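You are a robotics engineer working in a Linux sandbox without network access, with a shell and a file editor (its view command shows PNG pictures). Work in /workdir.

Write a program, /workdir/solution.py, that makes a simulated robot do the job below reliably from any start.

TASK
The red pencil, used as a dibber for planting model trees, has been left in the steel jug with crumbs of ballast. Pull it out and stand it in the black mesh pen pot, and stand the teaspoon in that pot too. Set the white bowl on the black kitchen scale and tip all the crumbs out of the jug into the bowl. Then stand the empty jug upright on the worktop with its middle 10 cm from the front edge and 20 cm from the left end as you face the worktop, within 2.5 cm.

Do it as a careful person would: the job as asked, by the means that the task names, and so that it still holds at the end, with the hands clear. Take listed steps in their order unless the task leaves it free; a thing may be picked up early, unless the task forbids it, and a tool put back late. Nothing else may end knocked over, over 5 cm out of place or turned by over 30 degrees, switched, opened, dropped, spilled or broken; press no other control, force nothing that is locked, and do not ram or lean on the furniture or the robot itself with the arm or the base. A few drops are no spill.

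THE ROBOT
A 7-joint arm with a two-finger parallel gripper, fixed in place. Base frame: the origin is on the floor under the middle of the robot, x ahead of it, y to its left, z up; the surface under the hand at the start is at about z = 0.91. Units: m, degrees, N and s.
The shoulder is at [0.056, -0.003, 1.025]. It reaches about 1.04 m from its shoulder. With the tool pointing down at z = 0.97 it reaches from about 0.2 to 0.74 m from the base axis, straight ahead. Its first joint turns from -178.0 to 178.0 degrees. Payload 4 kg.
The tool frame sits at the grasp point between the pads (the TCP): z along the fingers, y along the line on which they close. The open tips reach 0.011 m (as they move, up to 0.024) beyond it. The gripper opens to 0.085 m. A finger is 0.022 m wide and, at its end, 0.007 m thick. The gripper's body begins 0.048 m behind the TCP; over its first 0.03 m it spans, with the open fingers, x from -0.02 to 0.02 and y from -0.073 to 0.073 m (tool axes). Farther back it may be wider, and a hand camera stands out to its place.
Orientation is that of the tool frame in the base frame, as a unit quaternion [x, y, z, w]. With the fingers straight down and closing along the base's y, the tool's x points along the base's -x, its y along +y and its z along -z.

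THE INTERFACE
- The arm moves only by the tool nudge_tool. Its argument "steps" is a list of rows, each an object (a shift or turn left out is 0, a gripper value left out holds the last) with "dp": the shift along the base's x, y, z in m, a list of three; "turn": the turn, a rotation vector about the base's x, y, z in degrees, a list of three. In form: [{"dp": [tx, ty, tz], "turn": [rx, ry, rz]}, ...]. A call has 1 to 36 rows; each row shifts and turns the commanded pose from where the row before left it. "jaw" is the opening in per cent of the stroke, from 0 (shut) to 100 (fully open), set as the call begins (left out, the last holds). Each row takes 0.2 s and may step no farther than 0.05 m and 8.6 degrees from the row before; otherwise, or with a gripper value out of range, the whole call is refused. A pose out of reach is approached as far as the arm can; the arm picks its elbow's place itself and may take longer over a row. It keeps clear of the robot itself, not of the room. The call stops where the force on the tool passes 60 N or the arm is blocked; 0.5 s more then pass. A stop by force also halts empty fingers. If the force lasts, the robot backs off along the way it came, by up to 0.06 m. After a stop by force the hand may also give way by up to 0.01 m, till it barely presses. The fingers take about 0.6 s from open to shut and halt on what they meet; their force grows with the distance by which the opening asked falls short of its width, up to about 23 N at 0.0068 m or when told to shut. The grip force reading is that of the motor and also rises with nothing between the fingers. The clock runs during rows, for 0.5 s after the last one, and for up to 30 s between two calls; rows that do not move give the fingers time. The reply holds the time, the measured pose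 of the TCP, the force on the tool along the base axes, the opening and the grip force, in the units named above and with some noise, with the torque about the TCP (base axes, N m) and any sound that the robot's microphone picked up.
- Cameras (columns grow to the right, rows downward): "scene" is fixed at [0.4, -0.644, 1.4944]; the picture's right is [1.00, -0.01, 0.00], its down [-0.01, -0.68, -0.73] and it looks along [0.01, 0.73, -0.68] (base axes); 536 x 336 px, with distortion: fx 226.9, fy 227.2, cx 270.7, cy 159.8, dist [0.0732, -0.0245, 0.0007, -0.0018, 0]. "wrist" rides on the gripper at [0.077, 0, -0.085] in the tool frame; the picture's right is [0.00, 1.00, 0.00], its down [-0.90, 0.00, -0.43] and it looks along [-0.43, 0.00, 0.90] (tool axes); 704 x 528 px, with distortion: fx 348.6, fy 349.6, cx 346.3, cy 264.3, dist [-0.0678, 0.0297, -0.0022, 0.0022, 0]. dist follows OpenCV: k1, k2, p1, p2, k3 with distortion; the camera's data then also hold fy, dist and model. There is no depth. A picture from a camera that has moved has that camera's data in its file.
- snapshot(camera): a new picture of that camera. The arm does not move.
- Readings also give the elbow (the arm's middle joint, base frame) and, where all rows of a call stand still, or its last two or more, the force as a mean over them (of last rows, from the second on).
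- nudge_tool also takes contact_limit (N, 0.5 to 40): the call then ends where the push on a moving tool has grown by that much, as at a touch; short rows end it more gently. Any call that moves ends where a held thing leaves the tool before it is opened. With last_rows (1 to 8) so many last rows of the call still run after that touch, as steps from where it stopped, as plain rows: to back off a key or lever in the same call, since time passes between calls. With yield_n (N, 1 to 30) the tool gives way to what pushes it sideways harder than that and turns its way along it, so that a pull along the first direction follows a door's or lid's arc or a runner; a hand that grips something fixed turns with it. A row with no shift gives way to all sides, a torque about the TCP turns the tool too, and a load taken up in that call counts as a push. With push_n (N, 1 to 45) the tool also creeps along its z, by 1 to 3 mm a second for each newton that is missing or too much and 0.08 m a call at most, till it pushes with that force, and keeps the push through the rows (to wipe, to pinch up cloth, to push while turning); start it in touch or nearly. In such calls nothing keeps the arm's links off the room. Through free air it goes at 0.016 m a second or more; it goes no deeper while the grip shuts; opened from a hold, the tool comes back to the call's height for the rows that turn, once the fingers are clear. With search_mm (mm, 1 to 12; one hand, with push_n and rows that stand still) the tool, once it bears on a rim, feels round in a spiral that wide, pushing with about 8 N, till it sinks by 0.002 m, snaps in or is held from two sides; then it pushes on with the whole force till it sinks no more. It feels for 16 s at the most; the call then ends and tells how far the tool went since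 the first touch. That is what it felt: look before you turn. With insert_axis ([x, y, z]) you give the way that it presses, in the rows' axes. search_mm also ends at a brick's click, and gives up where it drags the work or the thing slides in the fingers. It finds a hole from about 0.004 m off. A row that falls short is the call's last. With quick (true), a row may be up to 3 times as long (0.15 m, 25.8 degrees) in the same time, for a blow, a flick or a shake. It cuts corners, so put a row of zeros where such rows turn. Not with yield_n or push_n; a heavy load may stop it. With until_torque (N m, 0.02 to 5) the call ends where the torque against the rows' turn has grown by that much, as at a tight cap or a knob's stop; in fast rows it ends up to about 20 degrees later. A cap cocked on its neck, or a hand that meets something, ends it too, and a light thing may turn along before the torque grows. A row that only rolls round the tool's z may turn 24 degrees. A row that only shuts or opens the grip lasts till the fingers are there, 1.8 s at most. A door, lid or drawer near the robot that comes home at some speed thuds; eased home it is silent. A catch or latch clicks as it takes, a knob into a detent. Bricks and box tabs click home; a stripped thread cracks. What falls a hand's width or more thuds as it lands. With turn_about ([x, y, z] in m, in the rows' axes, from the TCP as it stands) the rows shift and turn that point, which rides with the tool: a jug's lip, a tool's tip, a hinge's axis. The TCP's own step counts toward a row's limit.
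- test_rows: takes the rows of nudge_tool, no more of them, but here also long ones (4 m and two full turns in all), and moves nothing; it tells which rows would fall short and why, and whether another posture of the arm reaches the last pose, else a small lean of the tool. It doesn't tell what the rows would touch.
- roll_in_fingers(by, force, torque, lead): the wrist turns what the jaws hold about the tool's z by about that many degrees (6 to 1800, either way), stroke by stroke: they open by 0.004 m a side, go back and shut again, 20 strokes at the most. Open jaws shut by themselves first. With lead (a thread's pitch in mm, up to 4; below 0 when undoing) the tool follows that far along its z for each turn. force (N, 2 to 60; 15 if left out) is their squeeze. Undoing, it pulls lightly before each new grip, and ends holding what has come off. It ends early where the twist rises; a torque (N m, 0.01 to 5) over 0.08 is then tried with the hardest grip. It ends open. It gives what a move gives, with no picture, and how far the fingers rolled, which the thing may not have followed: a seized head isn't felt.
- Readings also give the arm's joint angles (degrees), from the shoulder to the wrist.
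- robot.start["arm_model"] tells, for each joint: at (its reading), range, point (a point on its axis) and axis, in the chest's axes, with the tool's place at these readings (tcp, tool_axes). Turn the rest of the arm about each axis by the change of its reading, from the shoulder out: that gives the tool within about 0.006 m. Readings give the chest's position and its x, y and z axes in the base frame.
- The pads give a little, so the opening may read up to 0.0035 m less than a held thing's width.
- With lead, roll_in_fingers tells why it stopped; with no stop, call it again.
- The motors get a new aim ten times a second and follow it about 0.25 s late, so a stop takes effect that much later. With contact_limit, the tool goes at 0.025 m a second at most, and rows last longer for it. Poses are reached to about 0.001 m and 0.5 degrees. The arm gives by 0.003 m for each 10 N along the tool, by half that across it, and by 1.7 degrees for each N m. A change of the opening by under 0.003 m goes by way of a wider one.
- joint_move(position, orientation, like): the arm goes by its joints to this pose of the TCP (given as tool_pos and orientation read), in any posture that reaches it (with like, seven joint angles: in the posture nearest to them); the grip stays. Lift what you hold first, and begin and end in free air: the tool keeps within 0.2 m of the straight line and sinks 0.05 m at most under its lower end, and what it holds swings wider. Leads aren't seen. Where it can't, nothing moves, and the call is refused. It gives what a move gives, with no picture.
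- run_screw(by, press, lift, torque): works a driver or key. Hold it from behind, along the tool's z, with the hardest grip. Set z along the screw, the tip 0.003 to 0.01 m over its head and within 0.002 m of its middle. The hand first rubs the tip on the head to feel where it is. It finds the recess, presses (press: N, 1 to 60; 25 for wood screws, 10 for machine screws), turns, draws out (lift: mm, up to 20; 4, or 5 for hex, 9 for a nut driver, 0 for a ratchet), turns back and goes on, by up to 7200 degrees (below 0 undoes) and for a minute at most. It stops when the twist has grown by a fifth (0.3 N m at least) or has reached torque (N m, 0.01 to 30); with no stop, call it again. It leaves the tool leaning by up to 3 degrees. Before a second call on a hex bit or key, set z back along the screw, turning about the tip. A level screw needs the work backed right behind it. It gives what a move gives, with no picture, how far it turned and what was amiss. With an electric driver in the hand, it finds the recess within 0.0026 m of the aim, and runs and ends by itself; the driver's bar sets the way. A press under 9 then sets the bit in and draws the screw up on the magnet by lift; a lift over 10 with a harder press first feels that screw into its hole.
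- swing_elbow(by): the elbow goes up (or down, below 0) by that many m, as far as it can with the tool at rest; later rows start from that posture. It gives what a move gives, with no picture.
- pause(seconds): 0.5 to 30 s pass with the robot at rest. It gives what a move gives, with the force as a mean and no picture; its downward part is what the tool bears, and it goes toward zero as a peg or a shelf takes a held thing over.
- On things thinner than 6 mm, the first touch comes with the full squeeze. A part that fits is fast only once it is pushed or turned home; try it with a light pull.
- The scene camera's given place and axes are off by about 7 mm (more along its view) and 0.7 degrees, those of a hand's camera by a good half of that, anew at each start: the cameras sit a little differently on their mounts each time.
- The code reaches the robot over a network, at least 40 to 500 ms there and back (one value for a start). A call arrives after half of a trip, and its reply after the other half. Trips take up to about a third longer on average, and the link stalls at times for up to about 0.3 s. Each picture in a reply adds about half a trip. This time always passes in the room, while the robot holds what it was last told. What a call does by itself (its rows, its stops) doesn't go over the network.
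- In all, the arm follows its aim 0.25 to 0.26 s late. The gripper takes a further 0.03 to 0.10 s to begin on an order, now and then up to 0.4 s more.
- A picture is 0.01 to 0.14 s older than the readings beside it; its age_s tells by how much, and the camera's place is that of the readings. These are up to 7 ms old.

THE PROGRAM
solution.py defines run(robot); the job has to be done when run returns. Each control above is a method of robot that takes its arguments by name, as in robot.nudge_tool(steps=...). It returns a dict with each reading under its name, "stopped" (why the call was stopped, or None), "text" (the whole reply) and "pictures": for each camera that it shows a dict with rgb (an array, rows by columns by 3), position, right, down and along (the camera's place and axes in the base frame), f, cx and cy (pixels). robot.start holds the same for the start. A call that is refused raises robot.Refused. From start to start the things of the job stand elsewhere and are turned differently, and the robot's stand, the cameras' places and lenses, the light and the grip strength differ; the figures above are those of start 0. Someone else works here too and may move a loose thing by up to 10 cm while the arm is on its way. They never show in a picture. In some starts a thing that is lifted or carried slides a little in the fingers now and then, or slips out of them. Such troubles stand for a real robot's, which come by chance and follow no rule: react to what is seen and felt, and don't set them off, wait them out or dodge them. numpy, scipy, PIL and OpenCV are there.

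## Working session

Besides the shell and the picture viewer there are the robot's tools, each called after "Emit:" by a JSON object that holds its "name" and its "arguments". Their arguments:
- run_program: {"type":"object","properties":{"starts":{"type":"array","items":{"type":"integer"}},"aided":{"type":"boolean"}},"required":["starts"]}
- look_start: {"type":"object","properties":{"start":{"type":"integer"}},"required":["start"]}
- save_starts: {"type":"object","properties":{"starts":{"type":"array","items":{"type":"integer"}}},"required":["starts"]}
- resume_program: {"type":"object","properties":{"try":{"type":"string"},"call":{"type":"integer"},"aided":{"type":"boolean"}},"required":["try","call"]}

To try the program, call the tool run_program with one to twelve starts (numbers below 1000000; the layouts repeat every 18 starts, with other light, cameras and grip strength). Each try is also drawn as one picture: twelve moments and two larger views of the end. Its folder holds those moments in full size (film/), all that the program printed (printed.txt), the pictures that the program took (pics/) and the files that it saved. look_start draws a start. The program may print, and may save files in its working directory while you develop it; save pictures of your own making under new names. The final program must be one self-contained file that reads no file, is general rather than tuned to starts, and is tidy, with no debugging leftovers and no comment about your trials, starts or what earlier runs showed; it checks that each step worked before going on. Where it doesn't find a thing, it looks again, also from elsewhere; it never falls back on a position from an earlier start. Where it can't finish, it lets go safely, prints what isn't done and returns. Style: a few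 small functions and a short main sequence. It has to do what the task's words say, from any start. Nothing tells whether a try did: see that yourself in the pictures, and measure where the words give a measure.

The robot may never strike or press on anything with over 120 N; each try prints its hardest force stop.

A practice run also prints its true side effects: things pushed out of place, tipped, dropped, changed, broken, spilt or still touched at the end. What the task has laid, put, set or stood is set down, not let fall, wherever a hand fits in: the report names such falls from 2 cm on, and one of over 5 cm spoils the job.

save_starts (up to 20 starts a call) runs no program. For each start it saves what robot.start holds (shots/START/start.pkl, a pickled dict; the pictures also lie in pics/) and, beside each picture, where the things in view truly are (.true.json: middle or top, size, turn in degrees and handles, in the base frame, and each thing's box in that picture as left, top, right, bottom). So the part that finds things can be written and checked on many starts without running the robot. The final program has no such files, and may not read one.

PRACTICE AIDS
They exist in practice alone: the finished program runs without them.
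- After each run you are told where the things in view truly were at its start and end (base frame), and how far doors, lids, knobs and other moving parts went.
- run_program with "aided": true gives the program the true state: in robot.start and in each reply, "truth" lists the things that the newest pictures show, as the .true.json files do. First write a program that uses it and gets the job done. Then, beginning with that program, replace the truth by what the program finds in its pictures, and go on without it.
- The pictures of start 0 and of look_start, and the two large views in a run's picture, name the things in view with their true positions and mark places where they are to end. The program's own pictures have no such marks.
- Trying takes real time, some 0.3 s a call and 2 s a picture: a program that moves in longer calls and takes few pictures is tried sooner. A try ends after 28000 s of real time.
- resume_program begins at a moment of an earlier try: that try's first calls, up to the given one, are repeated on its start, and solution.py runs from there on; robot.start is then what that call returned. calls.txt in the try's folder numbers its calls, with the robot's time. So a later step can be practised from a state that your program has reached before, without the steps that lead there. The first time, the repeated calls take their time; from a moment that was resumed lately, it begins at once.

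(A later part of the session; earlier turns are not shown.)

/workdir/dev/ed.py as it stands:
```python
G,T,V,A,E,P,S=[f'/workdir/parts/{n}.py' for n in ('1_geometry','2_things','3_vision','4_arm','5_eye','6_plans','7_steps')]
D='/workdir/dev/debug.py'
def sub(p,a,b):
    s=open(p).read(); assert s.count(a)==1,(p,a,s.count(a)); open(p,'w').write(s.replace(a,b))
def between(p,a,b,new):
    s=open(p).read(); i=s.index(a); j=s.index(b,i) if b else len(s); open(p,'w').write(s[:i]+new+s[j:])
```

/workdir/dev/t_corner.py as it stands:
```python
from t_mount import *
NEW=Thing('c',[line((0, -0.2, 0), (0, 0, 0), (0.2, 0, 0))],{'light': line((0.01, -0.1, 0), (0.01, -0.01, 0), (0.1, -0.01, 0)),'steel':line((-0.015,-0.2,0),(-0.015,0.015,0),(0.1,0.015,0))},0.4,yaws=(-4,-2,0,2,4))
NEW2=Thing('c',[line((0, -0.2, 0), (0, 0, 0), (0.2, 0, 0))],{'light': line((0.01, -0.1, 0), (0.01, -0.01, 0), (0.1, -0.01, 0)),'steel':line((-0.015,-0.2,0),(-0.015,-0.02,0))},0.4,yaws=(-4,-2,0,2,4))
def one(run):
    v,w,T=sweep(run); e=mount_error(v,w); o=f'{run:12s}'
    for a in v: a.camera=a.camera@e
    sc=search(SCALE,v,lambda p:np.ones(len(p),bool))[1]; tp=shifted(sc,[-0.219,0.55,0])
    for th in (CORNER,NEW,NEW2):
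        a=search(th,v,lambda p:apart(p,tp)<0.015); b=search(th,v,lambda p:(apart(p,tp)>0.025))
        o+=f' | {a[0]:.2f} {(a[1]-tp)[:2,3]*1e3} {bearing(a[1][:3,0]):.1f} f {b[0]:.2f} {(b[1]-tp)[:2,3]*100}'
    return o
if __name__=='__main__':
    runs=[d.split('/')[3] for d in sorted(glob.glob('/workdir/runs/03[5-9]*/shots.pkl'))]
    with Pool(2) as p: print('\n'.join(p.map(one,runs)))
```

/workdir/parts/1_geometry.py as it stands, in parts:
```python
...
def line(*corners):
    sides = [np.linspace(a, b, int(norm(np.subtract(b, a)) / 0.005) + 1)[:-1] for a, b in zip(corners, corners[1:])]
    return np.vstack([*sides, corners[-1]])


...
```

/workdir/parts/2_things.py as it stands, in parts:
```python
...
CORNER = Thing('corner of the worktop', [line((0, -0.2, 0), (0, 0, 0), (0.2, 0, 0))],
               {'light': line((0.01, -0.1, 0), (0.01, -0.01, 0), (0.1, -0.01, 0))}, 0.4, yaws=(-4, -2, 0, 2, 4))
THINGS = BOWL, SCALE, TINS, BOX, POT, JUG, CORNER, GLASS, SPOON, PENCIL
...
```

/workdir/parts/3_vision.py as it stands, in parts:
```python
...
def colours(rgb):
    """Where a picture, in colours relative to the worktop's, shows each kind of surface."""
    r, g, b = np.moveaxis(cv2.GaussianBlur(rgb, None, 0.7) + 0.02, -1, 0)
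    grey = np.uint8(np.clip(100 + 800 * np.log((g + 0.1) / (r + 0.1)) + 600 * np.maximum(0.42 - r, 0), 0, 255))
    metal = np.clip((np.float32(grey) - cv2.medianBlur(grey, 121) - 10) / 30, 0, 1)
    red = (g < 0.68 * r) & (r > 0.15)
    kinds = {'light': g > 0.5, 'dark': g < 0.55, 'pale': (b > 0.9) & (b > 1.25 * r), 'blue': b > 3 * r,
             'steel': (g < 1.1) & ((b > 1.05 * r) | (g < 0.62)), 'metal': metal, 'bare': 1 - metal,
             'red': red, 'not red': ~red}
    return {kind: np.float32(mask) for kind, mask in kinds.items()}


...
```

```bash
cd /workdir/dev && python - <<'EOF'
from ed import *
sub(V,"'red': red, 'not red': ~red}","'red': red, 'not red': ~red, 'not wood': np.clip(4 * b / r - 3.6, 0, 1)}")
sub(T,"""               {'light': line((0.01, -0.1, 0), (0.01, -0.01, 0), (0.1, -0.01, 0))}, 0.4, yaws=(-4, -2, 0, 2, 4))""",
"""               {'light': line((0.01, -0.1, 0), (0.01, -0.01, 0), (0.1, -0.01, 0)),
                'not wood': line((-0.02, -0.2, 0), (-0.02, 0.02, 0), (0.2, 0.02, 0))}, 0.35, yaws=(-4, -2, 0, 2, 4))""")
EOF
sed -i 's/for th in (CORNER,NEW,NEW2)/for th in (CORNER,)/' t_corner.py; time OMP_NUM_THREADS=1 python t_corner.py
```

```text
035_start0   | 0.55 [-1.4 -0.9] -0.0 f 0.40 [ 5.2 -0.1]
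035_start2   | 0.51 [-0.6 -0.9] 0.0 f 0.33 [ 5.2 -0.1]
035_start4   | 0.58 [-1.4 -0.9] -0.0 f 0.42 [13.5 -0.1]
035_start8   | 0.52 [-1.7 -0.6] -0.1 f 0.35 [13.5 -0.1]
036_start37  | 0.45 [-0.7 -0.5] -0.1 f 0.28 [13.6 -0.1]
036_start41  | 0.49 [-0.7 -0.4] -0.2 f 0.34 [ 9.5 -0.1]
036_start43  | 0.51 [-1.  -0.9] 0.1 f 0.35 [13.6 -0.1]
036_start45  | 0.50 [-1.  -1.4] -0.0 f 0.36 [ 5.2 -0.1]
036_start47  | 0.52 [-1.4 -1. ] -0.0 f 0.31 [13.5 -0.1]
036_start48  | 0.57 [-1.3 -1.2] 0.1 f 0.41 [ 5.1 -0.1]
037_start38  | 0.52 [ 0.3 -1.1] -0.1 f 0.37 [ 5.2 -0.1]
037_start39  | 0.51 [ 0.4 -1.3] -0.1 f 0.37 [ 5.3 -0.2]
037_start42  | 0.50 [ 0.1 -0.7] -0.1 f 0.39 [ 5.2 -0.1]
037_start46  | 0.53 [-0.1 -0.6] -0.1 f 0.37 [ 5.2 -0.1]
037_start49  | 0.56 [-0.7 -0.6] -0.1 f 0.32 [39.2 -0.1]
037_start50  | 0.56 [-1.1 -0.8] -0.1 f 0.35 [ 5.2 -0.1]
037_start52  | 0.49 [-0.4 -0.8] -0.0 f 0.35 [ 5.2 -0.1]
037_start53  | 0.48 [-0.3 -1.1] -0.0 f 0.34 [13.6 -0.1]
real	2m0.621s
user	3m45.080s
sys	0m5.778s
```

```bash
cd /workdir; ls; cat build.sh; wc -l parts/*; ls runs | tail -20
```

```text
__pycache__
base.py
build.sh
cam.py
dev
ex.py
exp.sh
grid.py
kin.py
lay.py
mont.py
parts
pics
runs
shots
solution.py
src
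start0
t1.py
tab.py
#!/bin/sh
cd /workdir; cat parts/[1-7]_*.py > solution.py
[ "$1" = dev ] && cat dev/debug.py >> solution.py
python -m py_compile solution.py && wc -l solution.py
  136 parts/1_geometry.py
  113 parts/2_things.py
  207 parts/3_vision.py
  182 parts/4_arm.py
  139 parts/5_eye.py
  112 parts/6_plans.py
  210 parts/7_steps.py
 1099 total
034_start0
034_start15
035_start0
035_start2
035_start4
035_start8
036_start37
036_start41
036_start43
036_start45
036_start47
036_start48
037_start38
037_start39
037_start42
037_start46
037_start49
037_start50
037_start52
037_start53
```

```bash
cd /workdir; cat parts/1_*.py parts/2_*.py parts/3_*.py
```

```text
"""Pencil and teaspoon into the pen pot, bowl onto the scale, crumbs into the bowl, jug onto its place.

Things are found in the hand camera's pictures by their outlines and colours. Poses are 4 x 4 matrices.
"""
from bisect import insort
from collections import namedtuple
from contextlib import suppress
from functools import partial
from itertools import combinations, product
from operator import itemgetter

import cv2
import numpy as np
from numpy.linalg import inv, norm
from scipy.optimize import least_squares
from scipy.spatial.transform import Rotation as Rot

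UP = np.array([0.0, 0.0, 1.0])
TOP = 0.91          # height of the worktop
TIP = 0.023         # how far the nearly shut fingertips reach beyond the TCP
OPEN = 0.085        # the widest gap
RELEASE = 0.016     # how much wider the fingers go to let go
MIDDLE, REACH = np.array([0.62, -0.07, TOP]), (0.38, 0.78)    # the area that is searched


class Setback(Exception):
    """A step did not work."""


# ---------------------------------------------------------------- geometry

def unit(v):
    return np.asarray(v, float) / norm(v, axis=-1, keepdims=True)


def heading(degrees):
    angle = np.radians(degrees)
    return np.stack([np.cos(angle), np.sin(angle), 0 * angle], -1)


def bearing(v):
    return np.degrees(np.arctan2(v[1], v[0]))


def slant(toward, tilt):
    """The direction that leans from straight down toward a heading."""
    return heading(toward) * np.sin(np.radians(tilt)) - UP * np.cos(np.radians(tilt))


def frame(origin, z, y):
    pose = np.eye(4)
    x = unit(np.cross(y, z))
    pose[:3] = np.column_stack([x, np.cross(unit(z), x), unit(z), origin])
    return pose


def rod(middle, along):
    """The pose of a long thing, with its x along a direction and its y level."""
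    across = np.cross(UP, along)
    return frame(middle, np.cross(along, across), across)


def motion(six):
    """The pose, or poses, for a shift and a rotation vector in degrees."""
    six = np.asarray(six, float)
    pose = np.tile(np.eye(4), six.shape[:-1] + (1, 1))
    pose[..., :3, :3] = Rot.from_rotvec(six[..., 3:], degrees=True).as_matrix()
    pose[..., :3, 3] = six[..., :3]
    return pose


def upright(place, yaw):
    return motion([*place, 0, 0, yaw])


def shifted(pose, by):
    pose = pose.copy()
    pose[..., :3, 3] += by
    return pose


def turned(pose, axis, degrees, about):
    return shifted(motion([0, 0, 0, *unit(axis) * degrees]) @ shifted(pose, -about), about)


def carried(pose, points):
    """Takes points from a pose's own frame to the frame that the pose is given in."""
    return np.asarray(points) @ np.swapaxes(pose[..., :3, :3], -1, -2) + pose[..., None, :3, 3]


def apart(a, b):
    return norm(a[..., :2, 3] - b[..., :2, 3], axis=-1)


def slants(pose):
    return pose[..., 2, 2] < 0.9999


def outside(a, b):
    """Signed distance from a corner, given how far a point is beyond each of its two sides."""
    return np.hypot(np.maximum(a, 0), np.maximum(b, 0)) + np.minimum(np.maximum(a, b), 0)


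def through(keys, step=0.03, angle=7.0):
    """Poses in small steps along straight lines through the key poses."""
    path = [keys[0]]
    for a, b in zip(keys, keys[1:]):
        move = np.r_[b[:3, 3] - a[:3, 3], Rot.from_matrix(b[:3, :3] @ a[:3, :3].T).as_rotvec(degrees=True)]
        count = int(max(norm(move[:3]) / step, norm(move[3:]) / angle)) + 1
        path.extend(shifted(motion(np.outer(np.arange(1, count + 1) / count, move)) @ shifted(a, -a[:3, 3]), a[:3, 3]))


def ring(radius, z, count=48):
    return heading(np.linspace(0, 360, count + 1)) * np.reshape(radius, (-1, 1)) + z * UP


def line(*corners):
    sides = [np.linspace(a, b, int(norm(np.subtract(b, a)) / 0.005) + 1)[:-1] for a, b in zip(corners, corners[1:])]
    return np.vstack([*sides, corners[-1]])


def plane(middle, reach, step):
    """A level grid of points round a middle."""
    x, y = np.meshgrid(*(np.arange(-r, r, step) for r in reach))
    return np.dstack([x, y, 0 * x]) + middle


def mirrored(curve):
    return [curve, curve * [1, -1, 1]]


def balls(centres, radius):
    return np.column_stack([centres, np.full(len(centres), radius)])


# ---------------------------------------------------------------- the things

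class Thing:
    """A thing in its own frame: outline curves, spots of known colour, and the room it takes up.

    A tube is (x, y, inner radius, outer radius, height) and stands upright; a ball is (x, y, z, radius).
    """

    def __init__(self, name, curves, spots, sure, tubes=(), body=(), yaws=(0,)):
        self.name, self.spots, self.sure, self.yaws = name, spots, sure, yaws
        self.tubes, self.body = np.reshape(tubes, (-1, 5)), np.reshape(body, (-1, 4))
        self.points = np.vstack([(curve[1:] + curve[:-1]) / 2 for curve in curves])
        self.level = np.median(self.points[:, 2])
        self.tangents = unit(np.vstack([np.diff(curve, axis=0) for curve in curves]))

    def distance(self, points):
        if not len(self.tubes):
            return (norm(points[..., None, :] - self.body[:, :3], axis=-1) - self.body[:, 3]).min(-1, initial=1)
        x, y, inner, outer, height = self.tubes.T
        radial = np.hypot(points[..., :1] - x, points[..., 1:2] - y)
        return outside(np.maximum(radial - outer, inner - radial), points[..., 2:] - height).min(-1)


SPOUTED = 0.039 + 0.009 * np.exp(-np.linspace(-10, 10, 49) ** 2)
JUG = Thing('jug', [ring(SPOUTED, 0.115), ring(0.046, 0.005, 24), *mirrored(line((0.046, 0.007, 0.103), (0.072, 0.007, 0.103)))],
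            {'steel': np.vstack([ring(0.03, 0.115, 12), line((-0.042, 0, 0.115), (-0.036, 0, 0.115))])}, 0.3,
            [(0, 0, 0, 0.04, 0.116), (0, 0, 0, 0.048, 0.06), (-0.036, 0, 0, 0.012, 0.116),
             (0.055, 0, 0, 0.012, 0.104), (0.078, 0, 0, 0.013, 0.102)],
            np.vstack([balls(ring(0.036, 0.014, 8), 0.014), balls(ring(0.022, 0.055, 6), 0.025),
                       balls(ring(0.031, 0.107, 8), 0.01), [(0.07, 0, 0.075, 0.026), (0.058, 0, 0.045, 0.016)]]),
            range(0, 360, 15))
JUG_MIDDLE = np.array([0.01, 0, 0])
POT = Thing('pen pot', [ring(0.039, 0.097), ring(0.036, 0.004, 24)],
            {'dark': np.vstack([ring(0.038, 0.096, 24), ring(0.025, 0.003, 12)])}, 0.18, [(0, 0, 0.036, 0.04, 0.098)])
BOWL = Thing('bowl', [ring(0.0745, 0.067)], {'pale': ring(0.066, 0.067, 16)}, 0.25, [(0, 0, 0, 0.075, 0.068)],
             np.vstack([balls(ring(0.058, 0.052, 10), 0.019), balls(ring(0.028, 0.022, 6), 0.022)]))
DISPLAY = line((-0.097, 0.012, 0.018), (-0.097, 0.023, 0.018), (-0.076, 0.023, 0.018))
SCALE = Thing('scale', [*mirrored(line((-0.09, 0.085, 0.016), (0.09, 0.085, 0.016))),
                        *(line((x, -0.065, 0.016), (x, 0.065, 0.016)) for x in (-0.11, 0.11))],
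              {'dark': ring(0.062, 0.018, 16), 'pale': np.vstack(mirrored(DISPLAY))}, 0.2,
              [(x, y, 0, 0.055, 0.018) for x in (-0.06, 0, 0.06) for y in (-0.035, 0.035)], yaws=range(0, 360, 5))
PAN = np.array([0.018, 0, 0.018])
STEM = line((-0.066, 0, 0.002), (-0.03, 0, 0.006), (0.012, 0, 0.013), (0.022, 0, 0.011))
STEM_SIDE = STEM + np.outer(np.interp(STEM[:, 0], (-0.05, 0.012), (0.0043, 0.0018)), (0, 1, 0))
STEM_END = ring(0.0043, 0, 12)[3:10] + STEM[0] + [0.001, 0, 0]
SCOOP, SCOOP_MIDDLE = ring(1, 0, 24) * [-0.0228, 0.0133, 0], np.array([0.0475, 0, 0.009])
SPOON = Thing('teaspoon', [SCOOP[1:-1] + SCOOP_MIDDLE, STEM_END, *mirrored(STEM_SIDE)],
              {'metal': np.vstack([STEM, 0.7 * SCOOP[::2] + SCOOP_MIDDLE]), 'light': ring(1, 0, 12) * [0.08, 0.025, 0],
               'bare': np.vstack([*mirrored(STEM_SIDE[:-2] + [0, 0.003, 0]), STEM_END - [0.004, 0, 0],
                                  1.25 * SCOOP[2:-2] + SCOOP_MIDDLE])}, 0.2,
              body=np.vstack([balls(STEM[::3], 0.005), balls(0.55 * SCOOP[:-1:6] + SCOOP_MIDDLE, 0.007)]),
              yaws=range(0, 360, 5))
HELD_SPOON = Thing('teaspoon', [SCOOP[1:-1] + SCOOP_MIDDLE, STEM_END, STEM_END, *mirrored(STEM_SIDE)],
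                   {'not red': STEM}, 0)
SPOON_TOP = Thing('top of a teaspoon that leans on a rim', [STEM], {}, 1, body=balls(ring(0.027, 0, 8), 0.017))
SHAFT = line((-0.066, 0, 0), (0.066, 0, 0))
PENCIL = Thing('pencil', mirrored(SHAFT + [0, 0.0037, 0]),
               {'red': SHAFT, 'not red': np.vstack([*mirrored(SHAFT[::2] + [0, 0.008, 0]),
                                                    *(SHAFT[::2] / 22 + [x, 0, 0] for x in (-0.072, 0.072))])}, 0.1,
               body=balls(np.linspace(-1.25 * SHAFT[-1], 1.25 * SHAFT[-1], 15), 0.005))
TINS = Thing('tins', [ring(0.036, 0.143), ring(0.011, 0.143, 12)], {'blue': ring(0.006, 0.143, 6)}, 0.2,
             [(0, 0, 0, 0.038, 0.144)])
GLASS = Thing('glass', [ring(0.039, 0.105)], {'metal': ring(0.012, 0.05, 8), 'bare': ring(0.05, 0.105, 12)}, 0.12,
              [(0, 0, 0, 0.041, 0.107)])
BOX = Thing('box', mirrored(line((-0.085, 0, 0.064), (-0.085, 0.049, 0.064), (0.085, 0.049, 0.064), (0.085, 0, 0.064))),
            {'red': ring(0.035, 0.066, 12)}, 0.15, [(x, 0, 0, 0.056, 0.068) for x in (-0.04, 0, 0.04)], yaws=range(0, 180, 10))
CORNER = Thing('corner of the worktop', [line((0, -0.2, 0), (0, 0, 0), (0.2, 0, 0))],
               {'light': line((0.01, -0.1, 0), (0.01, -0.01, 0), (0.1, -0.01, 0)),
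                'not wood': line((-0.02, -0.2, 0), (-0.02, 0.02, 0), (0.2, 0.02, 0))}, 0.35, yaws=(-4, -2, 0, 2, 4))
THINGS = BOWL, SCALE, TINS, BOX, POT, JUG, CORNER, GLASS, SPOON, PENCIL
VESSELS = JUG, BOWL
UNKNOWN = Thing('whatever may stand on the worktop', [SHAFT], {}, 1, [(10.3, 0, 0, 10, TOP + 0.17)])


def hand(gap, thing=None, grip=None):
    """Balls in the tool frame that cover the hand and a thing that it holds; grip is the tool's pose on the thing."""
    side = [(0.005, gap / 2 + 0.002, TIP - 0.007, 0.006), (-0.005, gap / 2 + 0.002, TIP - 0.007, 0.006),
            (0, gap / 2 + 0.004, -0.008, 0.012), (0, gap / 2 + 0.012, -0.034, 0.02), (0, gap / 4 + 0.036, -0.062, 0.019),
            (0, gap / 8 + 0.025, -0.078, 0.02), (0.063, 0.024, -0.163, 0.025),
            (-0.049, 0.008, -0.094, 0.016), (-0.049, 0.008, -0.112, 0.016)]
    middle = [(0, 0, -0.078, 0.028), (0, 0, -0.115, 0.038), (0.085, 0, -0.102, 0.024), (0.058, 0, -0.122, 0.015)]
    wrist = [(0, 0, z, 0.043) for z in np.arange(-0.135, -0.32, -0.035)]
    load = balls(carried(inv(grip), thing.body[:, :3]), thing.body[:, 3]) if thing else np.empty((0, 4))
    return np.vstack([side, np.multiply(side, [1, -1, 1, 1]), middle, wrist, load])


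class Room:
    """Where the things were last seen, and what the arm has to keep clear of."""

    def __init__(self, scene_camera):
        self.scene_camera, self.poses, self.potted = scene_camera, {}, []

    def update(self, thing, pose):
        for content in self.potted * (thing is POT):
            self.poses[content] = shifted(self.poses[content], (pose - self.poses[POT])[:3, 3])
        self.poses[thing] = pose

    @property
    def front(self):
        return self.poses[CORNER][0, 3] if CORNER in self.poses else 0.33

    def clearance(self, centres, radii, ignore=()):
        """The least gap between anything and each row of balls. The worktop, being known well, counts as farther."""
        x, z, camera = centres[..., 0] - self.front, centres[..., 2] - TOP, centres - self.scene_camera
        worktop, wall, cupboard, ceiling = outside(-x, z), 0.59 - x, outside(0.26 - x, 0.5 - z), 0.72 - z
        gaps = [worktop + 0.02 * (worktop > radii), wall, cupboard, ceiling,
                outside(norm(camera[..., :2], axis=-1) - 0.05, -camera[..., 2] - 0.04)]
        for thing, pose in self.poses.items():
            if thing not in ignore:
                gaps.append(thing.distance(carried(inv(pose), centres)))
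        return (np.min(gaps, 0) - radii).min(-1)


# ---------------------------------------------------------------- seeing

def woody(rgb):
    r, g, b = np.moveaxis(rgb, -1, 0)
    return (r > 1.45 * b) & (r < 2.3 * b) & (g > 0.68 * r)


def colours(rgb):
    """Where a picture, in colours relative to the worktop's, shows each kind of surface."""
    r, g, b = np.moveaxis(cv2.GaussianBlur(rgb, None, 0.7) + 0.02, -1, 0)
    grey = np.uint8(np.clip(100 + 800 * np.log((g + 0.1) / (r + 0.1)) + 600 * np.maximum(0.42 - r, 0), 0, 255))
    metal = np.clip((np.float32(grey) - cv2.medianBlur(grey, 121) - 10) / 30, 0, 1)
    red = (g < 0.68 * r) & (r > 0.15)
    kinds = {'light': g > 0.5, 'dark': g < 0.55, 'pale': (b > 0.9) & (b > 1.25 * r), 'blue': b > 3 * r,
             'steel': (g < 1.1) & ((b > 1.05 * r) | (g < 0.62)), 'metal': metal, 'bare': 1 - metal,
             'red': red, 'not red': ~red, 'not wood': np.clip(4 * b / r - 3.6, 0, 1)}
    return {kind: np.float32(mask) for kind, mask in kinds.items()}


def edges(rgb, faint=0.052):
    """Directions of the edges in brightness and hue, as doubled angles (cos, sin); the length nears 1 at a clear edge."""
    layers = cv2.GaussianBlur(np.dstack([rgb, 7 * np.log((rgb[..., 1] + 0.15) / (rgb[..., 0] + 0.15))]), None, 0.6)
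    dx, dy = (cv2.Sobel(layers, cv2.CV_32F, *d) / 8 for d in ((1, 0), (0, 1)))
    xx, yy, xy = (cv2.transform(part, np.ones((1, 4))) for part in (dx * dx, dy * dy, dx * dy))
    strength = np.sqrt(xx + yy) + 1e-6
    return np.dstack([yy - xx, -2 * xy]) / (strength * (strength + faint) + faint ** 2)[..., None]


class View:
    """A picture of the hand camera. What the hand's balls hide is marked as not clear."""

    def __init__(self, picture, tool, mount, wood, shape):
        self.lens = np.array([[picture['f'], 0, picture['cx']], [0, picture['fy'], picture['cy']], [0, 0, 1]])
        self.rgb = cv2.undistort(np.float32(picture['rgb'] / wood), self.lens, np.array(picture['dist']))
        self.camera, self.colours, self.edges = tool @ mount, colours(self.rgb), edges(self.rgb)
        self.clear = np.pad(np.ones(np.subtract(self.rgb.shape[:2], 8), np.float32), 4)
        for seen, radius in zip(carried(inv(mount), shape[:, :3]) @ self.lens.T, shape[:, 3]):
            if seen[2] > 1.2 * radius:
                cv2.circle(self.clear, np.int32(seen[:2] / seen[2]), int(picture['f'] * (radius + 0.004) / seen[2]), 0, -1)

    def project(self, points):
        seen = carried(inv(self.camera), points) @ self.lens.T
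        return np.float32(seen[..., :2] / np.maximum(seen[..., 2:], 1e-3))

    def sample(self, image, points):
        return cv2.remap(image, self.project(points), None, cv2.INTER_LINEAR)

    def rays(self, pixels):
        return np.column_stack([pixels, np.ones(len(pixels))]) @ (self.camera[:3, :3] @ inv(self.lens)).T


def meet(origin, rays, point=TOP * UP, normal=UP):
    """Where rays meet a plane."""
    return origin + rays * ((point - origin) @ normal / (rays @ normal))[:, None]


def same_spots(a, b, mask, half=20, reach=30):
    """Pairs of pixels at which two maps show the same patch."""
    marks = cv2.goodFeaturesToTrack(a, 100, 0.05, 16, mask=mask, blockSize=15)
    for mark in () if marks is None else marks[:, 0]:
        patch, area = (cv2.getRectSubPix(image, (2 * r + 1,) * 2, mark) for image, r in ((a, half), (b, half + reach)))
        _, fit, _, where = cv2.minMaxLoc(cv2.matchTemplate(area, patch, cv2.TM_CCOEFF_NORMED))
        if fit > 0.6:
            yield mark, mark + where - reach


def mount_error(views, wood):
    """The shift and turn of the camera on its mount that makes the grain of the worktop agree between views."""
    step, spread = 0.00125, np.repeat([0.003, 0.3], 3)
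    grid, pairs = plane(MIDDLE, REACH, step), []
    maps = [view.sample(view.rgb, grid) * np.float32(wood) for view in views]
    masks = [cv2.erode(np.uint8(woody(rgb) & (rgb[..., 0] > 70)), np.ones((41, 41))) for rgb in maps]
    grain = [np.clip(rgb - cv2.GaussianBlur(rgb, None, 5), -16, 16)[..., 1] for rgb in maps]
    for i, j in combinations(range(len(views)), 2):
        pixels = np.reshape(list(same_spots(grain[i], grain[j], masks[i] & masks[j])), (-1, 2, 2))
        spots = np.swapaxes(grid[0, 0] + step * pixels @ np.eye(2, 3), 0, 1)
        pairs.append([(views[k].camera, carried(inv(views[k].camera), its)) for k, its in zip((i, j), spots)])

    def misfit(six):
        def landed(camera, rays):
            camera = camera @ motion(six * spread)
            return meet(camera[:3, 3], rays @ camera[:3, :3].T)[:, :2].ravel()
        return np.concatenate([(landed(*a) - landed(*b)) / 0.0005 for a, b in pairs] + [six])

    rough = least_squares(misfit, np.zeros(6), loss='cauchy', f_scale=10).x
    return motion(least_squares(misfit, rough, loss='cauchy').x * spread)


def pooled(views, points, values, unseen=0.0):
    """For each point, the mean of its values over the views that show it."""
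    clear = np.array([view.sample(view.clear, points) for view in views])
    return ((clear * values).sum(0) + 0.2 * unseen) / (clear.sum(0) + 0.2)


def share(views, points, kind):
    return pooled(views, points, [view.sample(view.colours[kind], points) for view in views], 0.5)


def visible(thing, views, pose):
    return np.max([view.sample(view.clear, carried(pose, thing.points)[None]) for view in views], 0).mean()


def match(thing, views, poses, blur=0.7):
    """How well each pose explains the views, from 0 to 1."""
    points, ahead = carried(poses, thing.points), carried(poses, thing.points + 0.001 * thing.tangents)
    fits = []
    for view in views:
        along = view.project(ahead) - view.project(points)
        angle = 2 * np.arctan2(along[..., 1], along[..., 0])
        edge = view.sample(cv2.GaussianBlur(view.edges, None, blur), points)
        fits.append(edge[..., 0] * np.cos(angle) + edge[..., 1] * np.sin(angle))
    shares = [share(views, carried(poses, spots), kind).mean(1) for kind, spots in thing.spots.items()]
    return pooled(views, points, fits).mean(1) * np.prod(shares, 0)


def refine(thing, views, pose, spread=None, pivot=np.eye(4)):
    """The best score and pose near a guess, by ever finer random shifts and turns of a frame on the thing."""
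    if spread is None:
        spread = [0.004, 0.004, 0.004, 0, 3, 3] if slants(pose) else [0.004, 0.004, 0, 0, 0, 5 * (len(thing.yaws) > 1)]
    rng = np.random.default_rng(0)
    for size in 0.6 ** np.arange(7):
        steps = rng.normal(size=(120, 6)) * np.linspace(0, size, 120)[:, None] * spread
        poses = pose @ pivot @ motion(steps) @ inv(pivot)
        scores = match(thing, views, poses, 0.6 + 1.5 * size)
        pose = poses[scores.argmax()]
    return scores.max(), pose


def standing(thing, views, middle, reach):
    """Upright poses round a middle at which the thing fits a map made from the views."""
    level, step = thing.level, 0.002
    grid = plane(middle + level * UP, reach, step)
    field = np.array([edges(view.sample(view.rgb, grid), 0.087) for view in views])
    field = [cv2.GaussianBlur(pooled(views, grid, field[..., i]), None, 1) for i in (0, 1)]
    spots = [(share(views, grid, kind), its) for kind, its in thing.spots.items() if abs(its[:, 2] - level).max() < 0.02]
    flat, maps = abs(thing.points[:, 2] - level) < 0.02, []

    def mean_under(image, points, weights=1):
        cells = np.int32(np.round(carried(upright([0, 0, 0], yaw), points)[:, 1::-1] / step))
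        kernel = np.zeros(2 * abs(cells).max(0) + 1)
        np.add.at(kernel, tuple((cells + abs(cells).max(0)).T), weights / len(cells))
        return cv2.filter2D(image, -1, kernel)

    for yaw in thing.yaws:
        angle = 2 * np.radians(bearing(thing.tangents[flat].T) + yaw)
        fit = sum(mean_under(part, thing.points[flat], wave(angle)) for part, wave in zip(field, (np.cos, np.sin)))
        maps.append(fit * np.prod([mean_under(*spot) for spot in spots], 0))
    best, turn = np.max(maps, 0), np.take(thing.yaws, np.argmax(maps, 0))
    peaks = best == cv2.dilate(best, np.ones((5, 5)))
    return motion(np.column_stack([grid[peaks] - level * UP, np.outer(turn[peaks], UP)])[np.argsort(-best[peaks])[:200]])


def red_strokes(view):
    """The rays to the two ends of each long, thin red patch in a view."""
    _, labels, stats, _ = cv2.connectedComponentsWithStats(np.uint8(view.colours['red'] * view.clear))
    for label in np.flatnonzero(stats[1:, 4] > 50) + 1:
        pixels = np.float32(np.argwhere(labels == label)[:, ::-1])
        along, middle = cv2.fitLine(pixels, cv2.DIST_WELSCH, 0, 0.01, 0.01).reshape(2, 2)
        spans = (pixels - middle) @ along
        if np.ptp(spans) ** 2 > 4 * len(pixels):
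            yield view.rays(middle + np.outer([spans.min(), spans.max()], along))


def pencils(views):
    """Poses of a pencil, lying or slanting, that line up with red strokes; x points to its lower end."""
    strokes = [(view.camera[:3, 3], rays) for view in views for rays in red_strokes(view)]
    poses = []
    for eye, rays in strokes:
        ends = meet(eye, rays, (TOP + 0.004) * UP)
        options = [ends, ends[::-1]]
        for other, its in strokes:
            if norm(other - eye) > 0.02:
                ends = meet(eye, rays, other, np.cross(*its))
                options += [ends[np.argsort(-ends[:, 2])]] * bool(TOP + 0.018 < ends[:, 2].max() < TOP + 0.2)
        for high, low in options:
            if low[2] > TOP - 0.01 and 0.04 < norm(high - low) < 0.18:
                poses.append(rod(high + 0.068 * unit(low - high), low - high))
    return np.reshape(poses, (-1, 4, 4))


def pencil_in(pot, views):
    """The best score and pose of a pencil that stands on the pot's floor and leans on its rim."""
    feet = np.vstack([ring(radius, 0.008, count)[1:] for radius, count in ((0.031, 20), (0.016, 10), (0, 1))])
    poses = pot @ np.array([rod(foot + 0.083 * unit(rest - foot), foot - rest)
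                            for foot, rest in product(feet, ring(0.034, 0.097)[1:])])
    return refine(PENCIL, views, poses[match(PENCIL, views, poses, 2).argmax()])


def search(thing, views, allowed, middle=MIDDLE, reach=REACH):
    """The best score and pose of a thing among the allowed places. A pencil is taken to lie flat if in doubt."""
    poses = pencils(views) if thing is PENCIL else standing(thing, views, middle, reach)
    poses = poses[allowed(poses)]
    groups = [its for its in (poses[slants(poses)], poses[~slants(poses)]) if len(its)]
    found = [refine(thing, views, its[i]) for its in groups for i in np.argsort(-match(thing, views, its, 2))[:3]]
    return max(found, key=lambda one: one[0] * (0.75 if slants(one[1]) else 1), default=(0, None))


def holds_crumbs(view, pose):
    """Whether the jug's floor is much darker than its wall."""
    def brightness(points):
        points = carried(pose, points)[None]
        return view.sample(view.rgb, points)[..., 1][view.sample(view.clear, points) > 0.5]

    floor = brightness(np.vstack([ring(radius, 0.005) for radius in (0.01, 0.02, 0.03)]))
    return np.sum(floor < 0.55 * np.median(brightness(ring(0.042, 0.06)))) > 0.15 * len(floor)
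```

```bash
cd /workdir; cat parts/4_*.py parts/5_*.py
```

```text
# ---------------------------------------------------------------- moving

def ball_joint(turns):
    """Z-Y-Z angles that change smoothly along a path."""
    first = np.unwrap(np.arctan2(turns[:, 1, 2], turns[:, 0, 2]), period=np.pi)
    rest = Rot.from_euler('Z', -first[:, None]).as_matrix() @ turns
    last = np.unwrap(np.arctan2(rest[:, 1, 0], rest[:, 1, 1]))
    return np.degrees(np.column_stack([first, np.arctan2(rest[:, 0, 2], rest[:, 2, 2]), last]))


Way = namedtuple('Way', 'cost keys grip posture gap')
by_cost = itemgetter(0)


class Arm:
    """Plans and makes moves. The load is a held thing and the tool's pose on it; safe is a pose to back off to."""

    def __init__(self, robot, room):
        self.robot, self.room, self.reading, self.load = robot, room, robot.start, ()
        self.safe, self.tried, self.rng = None, [], np.random.default_rng(0)
        model = robot.start['arm_model']
        points = np.array(model['point'] + [model['tcp']])
        self.shoulder = np.array(robot.start['chest position']) + [*points[0, :2], points[1, 2]]
        self.bones = norm(np.diff(points[1::2], axis=0), axis=1)
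        self.limits = np.array(model['range']).T

    @property
    def pose(self):
        return motion([*self.reading['tool_pos'], *Rot.from_quat(self.reading['orientation']).as_rotvec(degrees=True)])

    @property
    def joints(self):
        return np.array(self.reading['joint angles'])

    @property
    def gap(self):
        return self.reading['finger_gap']

    @property
    def shape(self):
        return hand(self.gap, *self.load)

    def forward(self, joints):
        """The elbow's places and the tool's poses."""
        upper = Rot.from_euler('ZYZ', joints[:, :3] * [1, 1, -1], degrees=True)
        fore = upper * Rot.from_euler('Y', joints[:, 3:4], degrees=True)
        tool = fore * Rot.from_euler('ZYZ', joints[:, 4:] * [-1, 1, -1] + [0, 0, 180], degrees=True)
        elbows = self.shoulder + self.bones[0] * upper.apply(UP)
        places = elbows + self.bones[1] * fore.apply(UP) + self.bones[2] * tool.apply(UP)
        return elbows, motion(np.hstack([places, tool.as_rotvec(degrees=True)]))

    def inverse(self, path):
        """Joint paths for a tool path, with the elbow on top or to either side and the wrist bent either way."""
        a, b, c = self.bones
        reach = path[:, :3, 3] - c * path[:, :3, 2] - self.shoulder
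        span = norm(reach, axis=1)
        bend = np.arccos(np.clip((span ** 2 - a * a - b * b) / (2 * a * b), -1, 1))
        lean = np.arccos(reach[:, 2] / span) - np.arctan2(b * np.sin(bend), a + b * np.cos(bend))
        if bend.min() < 0.25 or lean.min() < -0.15:
            return
        for swivel in (0, -30, 30):
            upper = Rot.from_rotvec(unit(reach) * swivel, degrees=True) * Rot.from_euler('ZY', np.column_stack([np.radians(bearing(reach.T)), lean]))
            wrist = (upper * Rot.from_euler('Y', bend[:, None])).inv().as_matrix() @ path[:, :3, :3]
            shoulder = ball_joint(upper.as_matrix())
            if abs(shoulder[0, 2]) > 90:
                shoulder = shoulder * [1, -1, 1] + [180, 0, 180]
            joints = np.column_stack([shoulder, np.degrees(bend), ball_joint(wrist)]) * [1, 1, -1, 1, -1, 1, -1]
            for either in (joints + [0, 0, 0, 0, 0, 0, 180], joints * [1, 1, 1, 1, 1, -1, 1] + [0, 0, 0, 0, 180, 0, 0]):
                yield either - 360 * np.round(either.mean(0) / 360)

    def forearm_clearance(self, elbows, poses):
        wrists = poses[:, :3, 3] - self.bones[2] * poses[:, :3, 2]
        return np.minimum(self.room.clearance(np.linspace(elbows, wrists, 6, axis=1), 0.055), 2 * elbows[:, 0] + 0.1)

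    def sway(self, start, goal):
        """How much the tool tips and rises on the direct way between two postures."""
        attitudes = self.forward(np.linspace(start, goal, 7))[1][:, 2] * [1, 1, 1, 3]
        return norm(attitudes - np.linspace(attitudes[0], attitudes[-1], 7), axis=1).max()

    def rate(self, keys, shape, load, ignore, origin):
        """The cost of a straight path through key poses, and the posture to begin it in."""
        path, best = through(keys), (np.inf, None)
        free = self.room.clearance(carried(path, shape[:, :3]), shape[:, 3], ignore).min()
        for joints in self.inverse(path) if free > 0 else ():
            spare = max(np.minimum(joints - self.limits[0], self.limits[1] - joints).min() - 4, 1e-3)
            cost = 3 / spare + 0.006 / free + abs(joints[0] - origin).max() / 400 + abs(joints[0, 2]) / 300
            if len(path) > 1:
                cost += 6 / (abs(joints[:, 5]).min() + 2) + abs(np.diff(joints, axis=0)).max() / 40
            if load and cost < best[0]:
                cost += (12 if load[0] in VESSELS else 1) * self.sway(origin, joints[0]) ** 2
            if cost < min(best[0], 20):
                cost += 0.006 / max(self.forearm_clearance(*self.forward(joints)).min(), 1e-6)
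                best = (cost, joints[0]) if cost < best[0] else best
        return best

    def ranked(self, options, gap=None, load=None, ignore=(), count=6, origin=None):
        """The best workable ways among options of (cost, key poses, grip), the best first."""
        load, origin = self.load if load is None else load, self.joints if origin is None else origin
        shape, ways = hand(gap or self.gap, *load), []
        for cost, keys, grip in sorted(options, key=by_cost):
            if len(ways) >= count and ways[count - 1].cost < cost + 0.6:
                break
            strain, posture = self.rate(keys, shape, load, ignore, origin)
            if strain < 20:
                insort(ways, Way(cost + strain, keys, grip, posture, gap), key=by_cost)
        return ways

    def route(self, goal):
        """Postures on a clear path to a goal posture. A load stays low and over the worktop, and a vessel level."""
        start, shape = self.joints, self.shape
        via = middle = (start + goal) / 2
        parts = np.linspace(0, 1, 40)[:, None]
        for size in (1, 0.6, 0.3):
            vias = via + self.rng.normal(size=(100, 7)) * np.linspace(0, size, 100)[:, None] * [15, 20, 10, 25, 40, 40, 40]
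            vias = np.clip(vias, *(self.limits + [[8], [-8]]))[:, None]
            paths = start + (goal - start) * parts + (vias - middle) * (1 - abs(2 * parts - 1))
            elbows, poses = self.forward(paths.reshape(-1, 7))
            gaps = np.minimum(self.room.clearance(carried(poses, shape[:, :3]), shape[:, 3]),
                              self.forearm_clearance(elbows, poses) + 0.02).reshape(100, -1)
            ends = np.minimum(gaps[:, :1] + 0.15 * parts.T, gaps[:, -1:] + 0.15 * (1 - parts.T))
            costs = 200 * (np.minimum(ends, 0.035 if self.load else 0.08) - gaps).max(1) + 200 * np.maximum(0.015 - gaps, 0).max(1)
            costs += norm(np.diff(paths, axis=1), axis=2).sum(1) / 200
            if self.load:
                held = (poses @ inv(self.load[1])).reshape(100, -1, 4, 4)
                costs += 15 * held[..., 2, 3].max(1) + 30 * np.maximum(self.room.front + 0.08 - held[..., 0, 3], 0).mean(1)
                costs += 40 * (1 - held[..., 2, 2].min(1)) * (self.load[0] in VESSELS)
            via, gap = vias[costs.argmin(), 0], gaps[costs.argmin()]
        if gap.min() < min(gap[0], gap[-1], 0.004) - 0.002:
            return []
        legs = [(start, via), (via, goal)] if abs(via - middle).max() > 1 else [(start, goal)]
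        return np.vstack([np.linspace(a, b, int(abs(b - a).max() / 70) + 2)[1:] for a, b in legs])

    def start_on(self, ways):
        """Goes to the first pose of the best way that the arm can get to, and returns that way."""
        self.safe = None
        for way in ways[:6]:
            stops = self.route(way.posture)
            if len(stops):
                with suppress(self.robot.Refused):
                    for posture, pose in zip(stops, [*self.forward(stops)[1][:-1], way.keys[0]]):
                        self.note(self.robot.joint_move(position=pose[:3, 3].tolist(), like=posture.tolist(),
                                                        orientation=Rot.from_matrix(pose[:3, :3]).as_quat().tolist()))
                    self.safe = way.keys[0]
                    return way
        raise Setback('the arm finds no way there')

    def note(self, reading, touch=False):
        """Takes in the reply to a move and tells whether it ended at a touch."""
        self.reading, stop = reading, reading['stopped']
        if self.load and (self.gap < 0.0015 or 'left the tool' in str(stop)):
            thing, grip = self.load
            self.room.poses[thing], self.load = upright([*(self.pose @ inv(grip))[:2, 3], TOP], 0), ()
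            raise Setback(f'the {thing.name} slipped out of the fingers')
        if stop and not touch:
            raise Setback(stop)
        return bool(stop)

    def follow(self, *keys, step=0.03, angle=7.0, **options):
        """Moves along straight lines through key poses and tells whether a touch ended the move."""
        path = through([self.pose, *keys], step, angle)
        turns = Rot.from_matrix(path[1:, :3, :3] @ np.swapaxes(path[:-1, :3, :3], 1, 2)).as_rotvec(degrees=True)
        rows = [{'dp': dp.tolist(), 'turn': turn.tolist()} for dp, turn in zip(np.diff(path[:, :3, 3], axis=0), turns)]
        for first in range(0, len(rows), 36):
            if self.note(self.robot.nudge_tool(steps=rows[first:first + 36], **options), 'contact_limit' in options):
                return True
        return False

    def touch_down(self, goal, beyond, force=2.5):
        """Lowers the tool gently to a touch near a pose, or a little beyond it. Returns how far above it that was."""
        if not self.follow(shifted(goal, 0.006 * UP), step=0.005, contact_limit=4):
            self.follow(shifted(goal, -beyond * UP), step=0.001, contact_limit=force)
        return (self.pose - goal)[2, 3]

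    def raise_elbow(self):
        if self.reading['elbow'][2] < TOP + 0.3:
            self.note(self.robot.swing_elbow(by=0.2))

    def jaw(self, gap):
        self.load = ()
        self.note(self.robot.nudge_tool(steps=[{}] * 2, jaw=100 * gap / OPEN), touch=True)


# ---------------------------------------------------------------- looking

def camera_pose(picture):
    return frame(picture['position'], picture['along'], picture['down'])


class Eye:
    """Takes pictures with the hand camera and keeps the room's poses up to date."""

    def __init__(self, arm):
        self.arm, self.room, self.views = arm, arm.room, []
        picture = arm.robot.start['pictures']['wrist']
        self.mount = self.nominal = inv(arm.pose) @ camera_pose(picture)
        rgb = np.float32(picture['rgb'][::3, ::3])
        self.wood = np.median(rgb[woody(rgb) & (rgb[..., 0] > 70)], 0)
        self.first = View(picture, arm.pose, self.mount, self.wood, arm.shape)

    def snap(self, shape=None):
        self.arm.note(self.arm.robot.pause(seconds=0.5))
        picture = self.arm.robot.snapshot(camera='wrist')['pictures']['wrist']
        tool = camera_pose(picture) @ inv(self.nominal)
        tool[:3, 3] = self.arm.pose[:3, 3]
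        return View(picture, tool, self.mount, self.wood, self.arm.shape if shape is None else shape)

    def look(self, point, distance, earlier=(), facing=None, across=np.eye(3)):
        """Takes a picture of a point from above, away from the earlier views along the axes across."""
        options = []
        for toward, tilt, roll in product(bearing(point) + np.array([0, -60, 60]), (0, 15, 30, 45), range(0, 360, 45)):
            sight = slant(toward, tilt)
            camera = frame(point - distance * sight, sight, -heading(roll)) @ motion([0, 0, 0, -10, 0, 0])
            nearest = min([norm((view.camera - camera)[:3, 3] @ across) for view in earlier] + [0.12])
            askew = 0 if facing is None else abs(heading(roll) @ heading(facing + 90))
            options.append((tilt / 30 - 15 * nearest + askew, [camera @ inv(self.mount)], None))
        self.arm.start_on(self.arm.ranked(options))
        return self.snap()

    def sweep(self, across):
        """Pictures along the whole worktop, with the hand kept above whatever may stand on it."""
        self.room.poses[UNKNOWN], views = np.eye(4), []
        for y in np.linspace(0.42, -0.55, 5):
            with suppress(Setback):
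                views.append(self.look(np.array([across, y, TOP]), 0.42, facing=90))
        del self.room.poses[UNKNOWN]
        return views

    def survey(self):
        """Calibrates the camera and finds all things, sweeping a second time if any is missing."""
        self.arm.jaw(0)
        views = [self.first, *self.sweep(0.52)]
        error = mount_error(views, self.wood)
        self.mount = self.mount @ error
        for view in views:
            view.camera = view.camera @ error
        if not all([self.find(thing, views) for thing in THINGS]):
            views += self.sweep(0.62)
            for thing in THINGS:
                if not self.find(thing, views) and thing not in (TINS, BOX, GLASS):
                    raise Setback(f'the {thing.name} was not found')

    def possible(self, thing, poses):
        """Which poses are on the worktop and not taken by something else."""
        places, fine = poses[:, :3, 3], np.ones(len(poses), bool)
        for other, pose in self.room.poses.items():
            if other is CORNER and thing is not CORNER:
                fine &= (places[:, 0] > pose[0, 3]) & (places[:, 1] < pose[1, 3])
            elif thing is CORNER and other is not CORNER:
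                fine &= (places[:, 0] < pose[0, 3]) & (places[:, 1] > pose[1, 3])
            elif other is not thing and thing is not PENCIL and len(other.tubes):
                clear = other.distance(carried(inv(pose), places)) > (0.02 if len(thing.tubes) else 0)
                fine &= clear & (apart(poses, pose) > 0.04) | (places[:, 2] > TOP + 0.01)
        return fine

    def find(self, thing, views, *area):
        score, pose = search(thing, views, lambda poses: self.possible(thing, poses), *area)
        if score > thing.sure:
            self.room.update(thing, pose)
        return score > thing.sure

    def look_again(self, thing, reach):
        """Whether a new picture shows a thing near where it was last seen."""
        place = self.room.poses[thing][:3, 3]
        return self.find(thing, [self.look(place + thing.level * UP, 0.3)], place, (reach, reach))

    def notice_moves(self):
        """Looks again for those things near by that the latest views do not show where they were."""
        for thing, pose in list(self.room.poses.items()):
            near = pose[2, 3] < TOP + 0.01 and apart(pose, self.views[0].camera) < 0.35
            if near and thing not in (CORNER, SCALE) and visible(thing, self.views, pose) > 0.5:
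                if match(thing, self.views, pose[None], 2)[0] < 0.3 * thing.sure:
                    self.look_again(thing, 0.2)

    def locate(self, thing, least=1):
        """Looks for a thing where it was last seen, from several sides if need be, and then all over the worktop."""
        for again in (False, True):
            if again or thing not in self.room.poses:
                self.find(thing, self.sweep(0.62 if again else 0.52))
            self.views = []
            while thing in self.room.poses and len(self.views) < 3:
                place, axes = self.room.poses[thing][:3, 3], self.room.poses[thing][:3, :3]
                self.views.append(self.look(place + thing.level * UP, 0.27, self.views,
                                            across=axes[:, 1] if thing is PENCIL else axes))
                if len(self.views) >= least and self.find(thing, self.views, place, (0.2, 0.2)):
                    self.notice_moves()
                    return self.room.poses[thing]
        raise Setback(f'the {thing.name} was not found')

    def would_see(self, thing, tool):
        """The part of a thing that the camera would show past the hand and its load."""
        rays = carried(inv(tool @ self.mount) @ self.room.poses[thing], thing.points)
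        shape = self.arm.shape
        centres = carried(inv(self.mount), shape[:, :3])
        hidden = (norm(np.cross(unit(rays)[:, None], centres), axis=-1) < shape[:, 3]) & (centres[:, 2] > 1.2 * shape[:, 3])
        return np.mean((abs(rays[:, :2]) < [0.95, 0.72] * rays[:, 2:]).all(1) & ~hidden.any(1))

    def track(self, thing):
        """Checks from where the hand is where a thing is now, and returns how far that is from where it was."""
        views, pose = [self.snap()], self.room.poses[thing]
        part = visible(thing, views, pose)
        if part > 0.3:
            seen = refine(thing, views + self.views * bool(slants(pose)), pose)[1]
            if match(thing, views, seen[None])[0] > (0.35 if thing is SPOON else 0.6) * thing.sure * part:
                self.room.update(thing, seen)
            elif thing is PENCIL or not self.find(thing, views, pose[:3, 3], (0.15, 0.15)):
                raise Setback(f'the {thing.name} is no longer where it was')
        return apart(self.room.poses[thing], pose)

    def check_load(self):
        """Measures how the held thing has swung between the pads, and how far the jug has slid. Returns the view."""
        thing, grip = self.arm.load
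        views, pose = [self.snap(hand(self.arm.gap))], self.arm.pose @ inv(grip)
        pads = grip @ upright(0.7 * TIP * UP * (thing in (PENCIL, SPOON)), 0)
        slides = np.linspace(-0.012, 0.012, 13) if thing is JUG else [0]
        slips = np.array(list(product(slides, [0], slides, [0], range(-60, 61, 2), [0])))
        poses = pose @ pads @ motion(slips) @ inv(pads)
        scores = match(HELD_SPOON if thing is SPOON else thing, views, poses, 2.5)
        scores /= 1 + norm(slips / [0.03, 1, 0.03, 1, 90, 1], axis=1) ** 2
        if scores.max() > 1.3 * scores[len(scores) // 2] + 0.03:
            self.arm.load = thing, inv(poses[scores.argmax()]) @ self.arm.pose
        return views[0]
```

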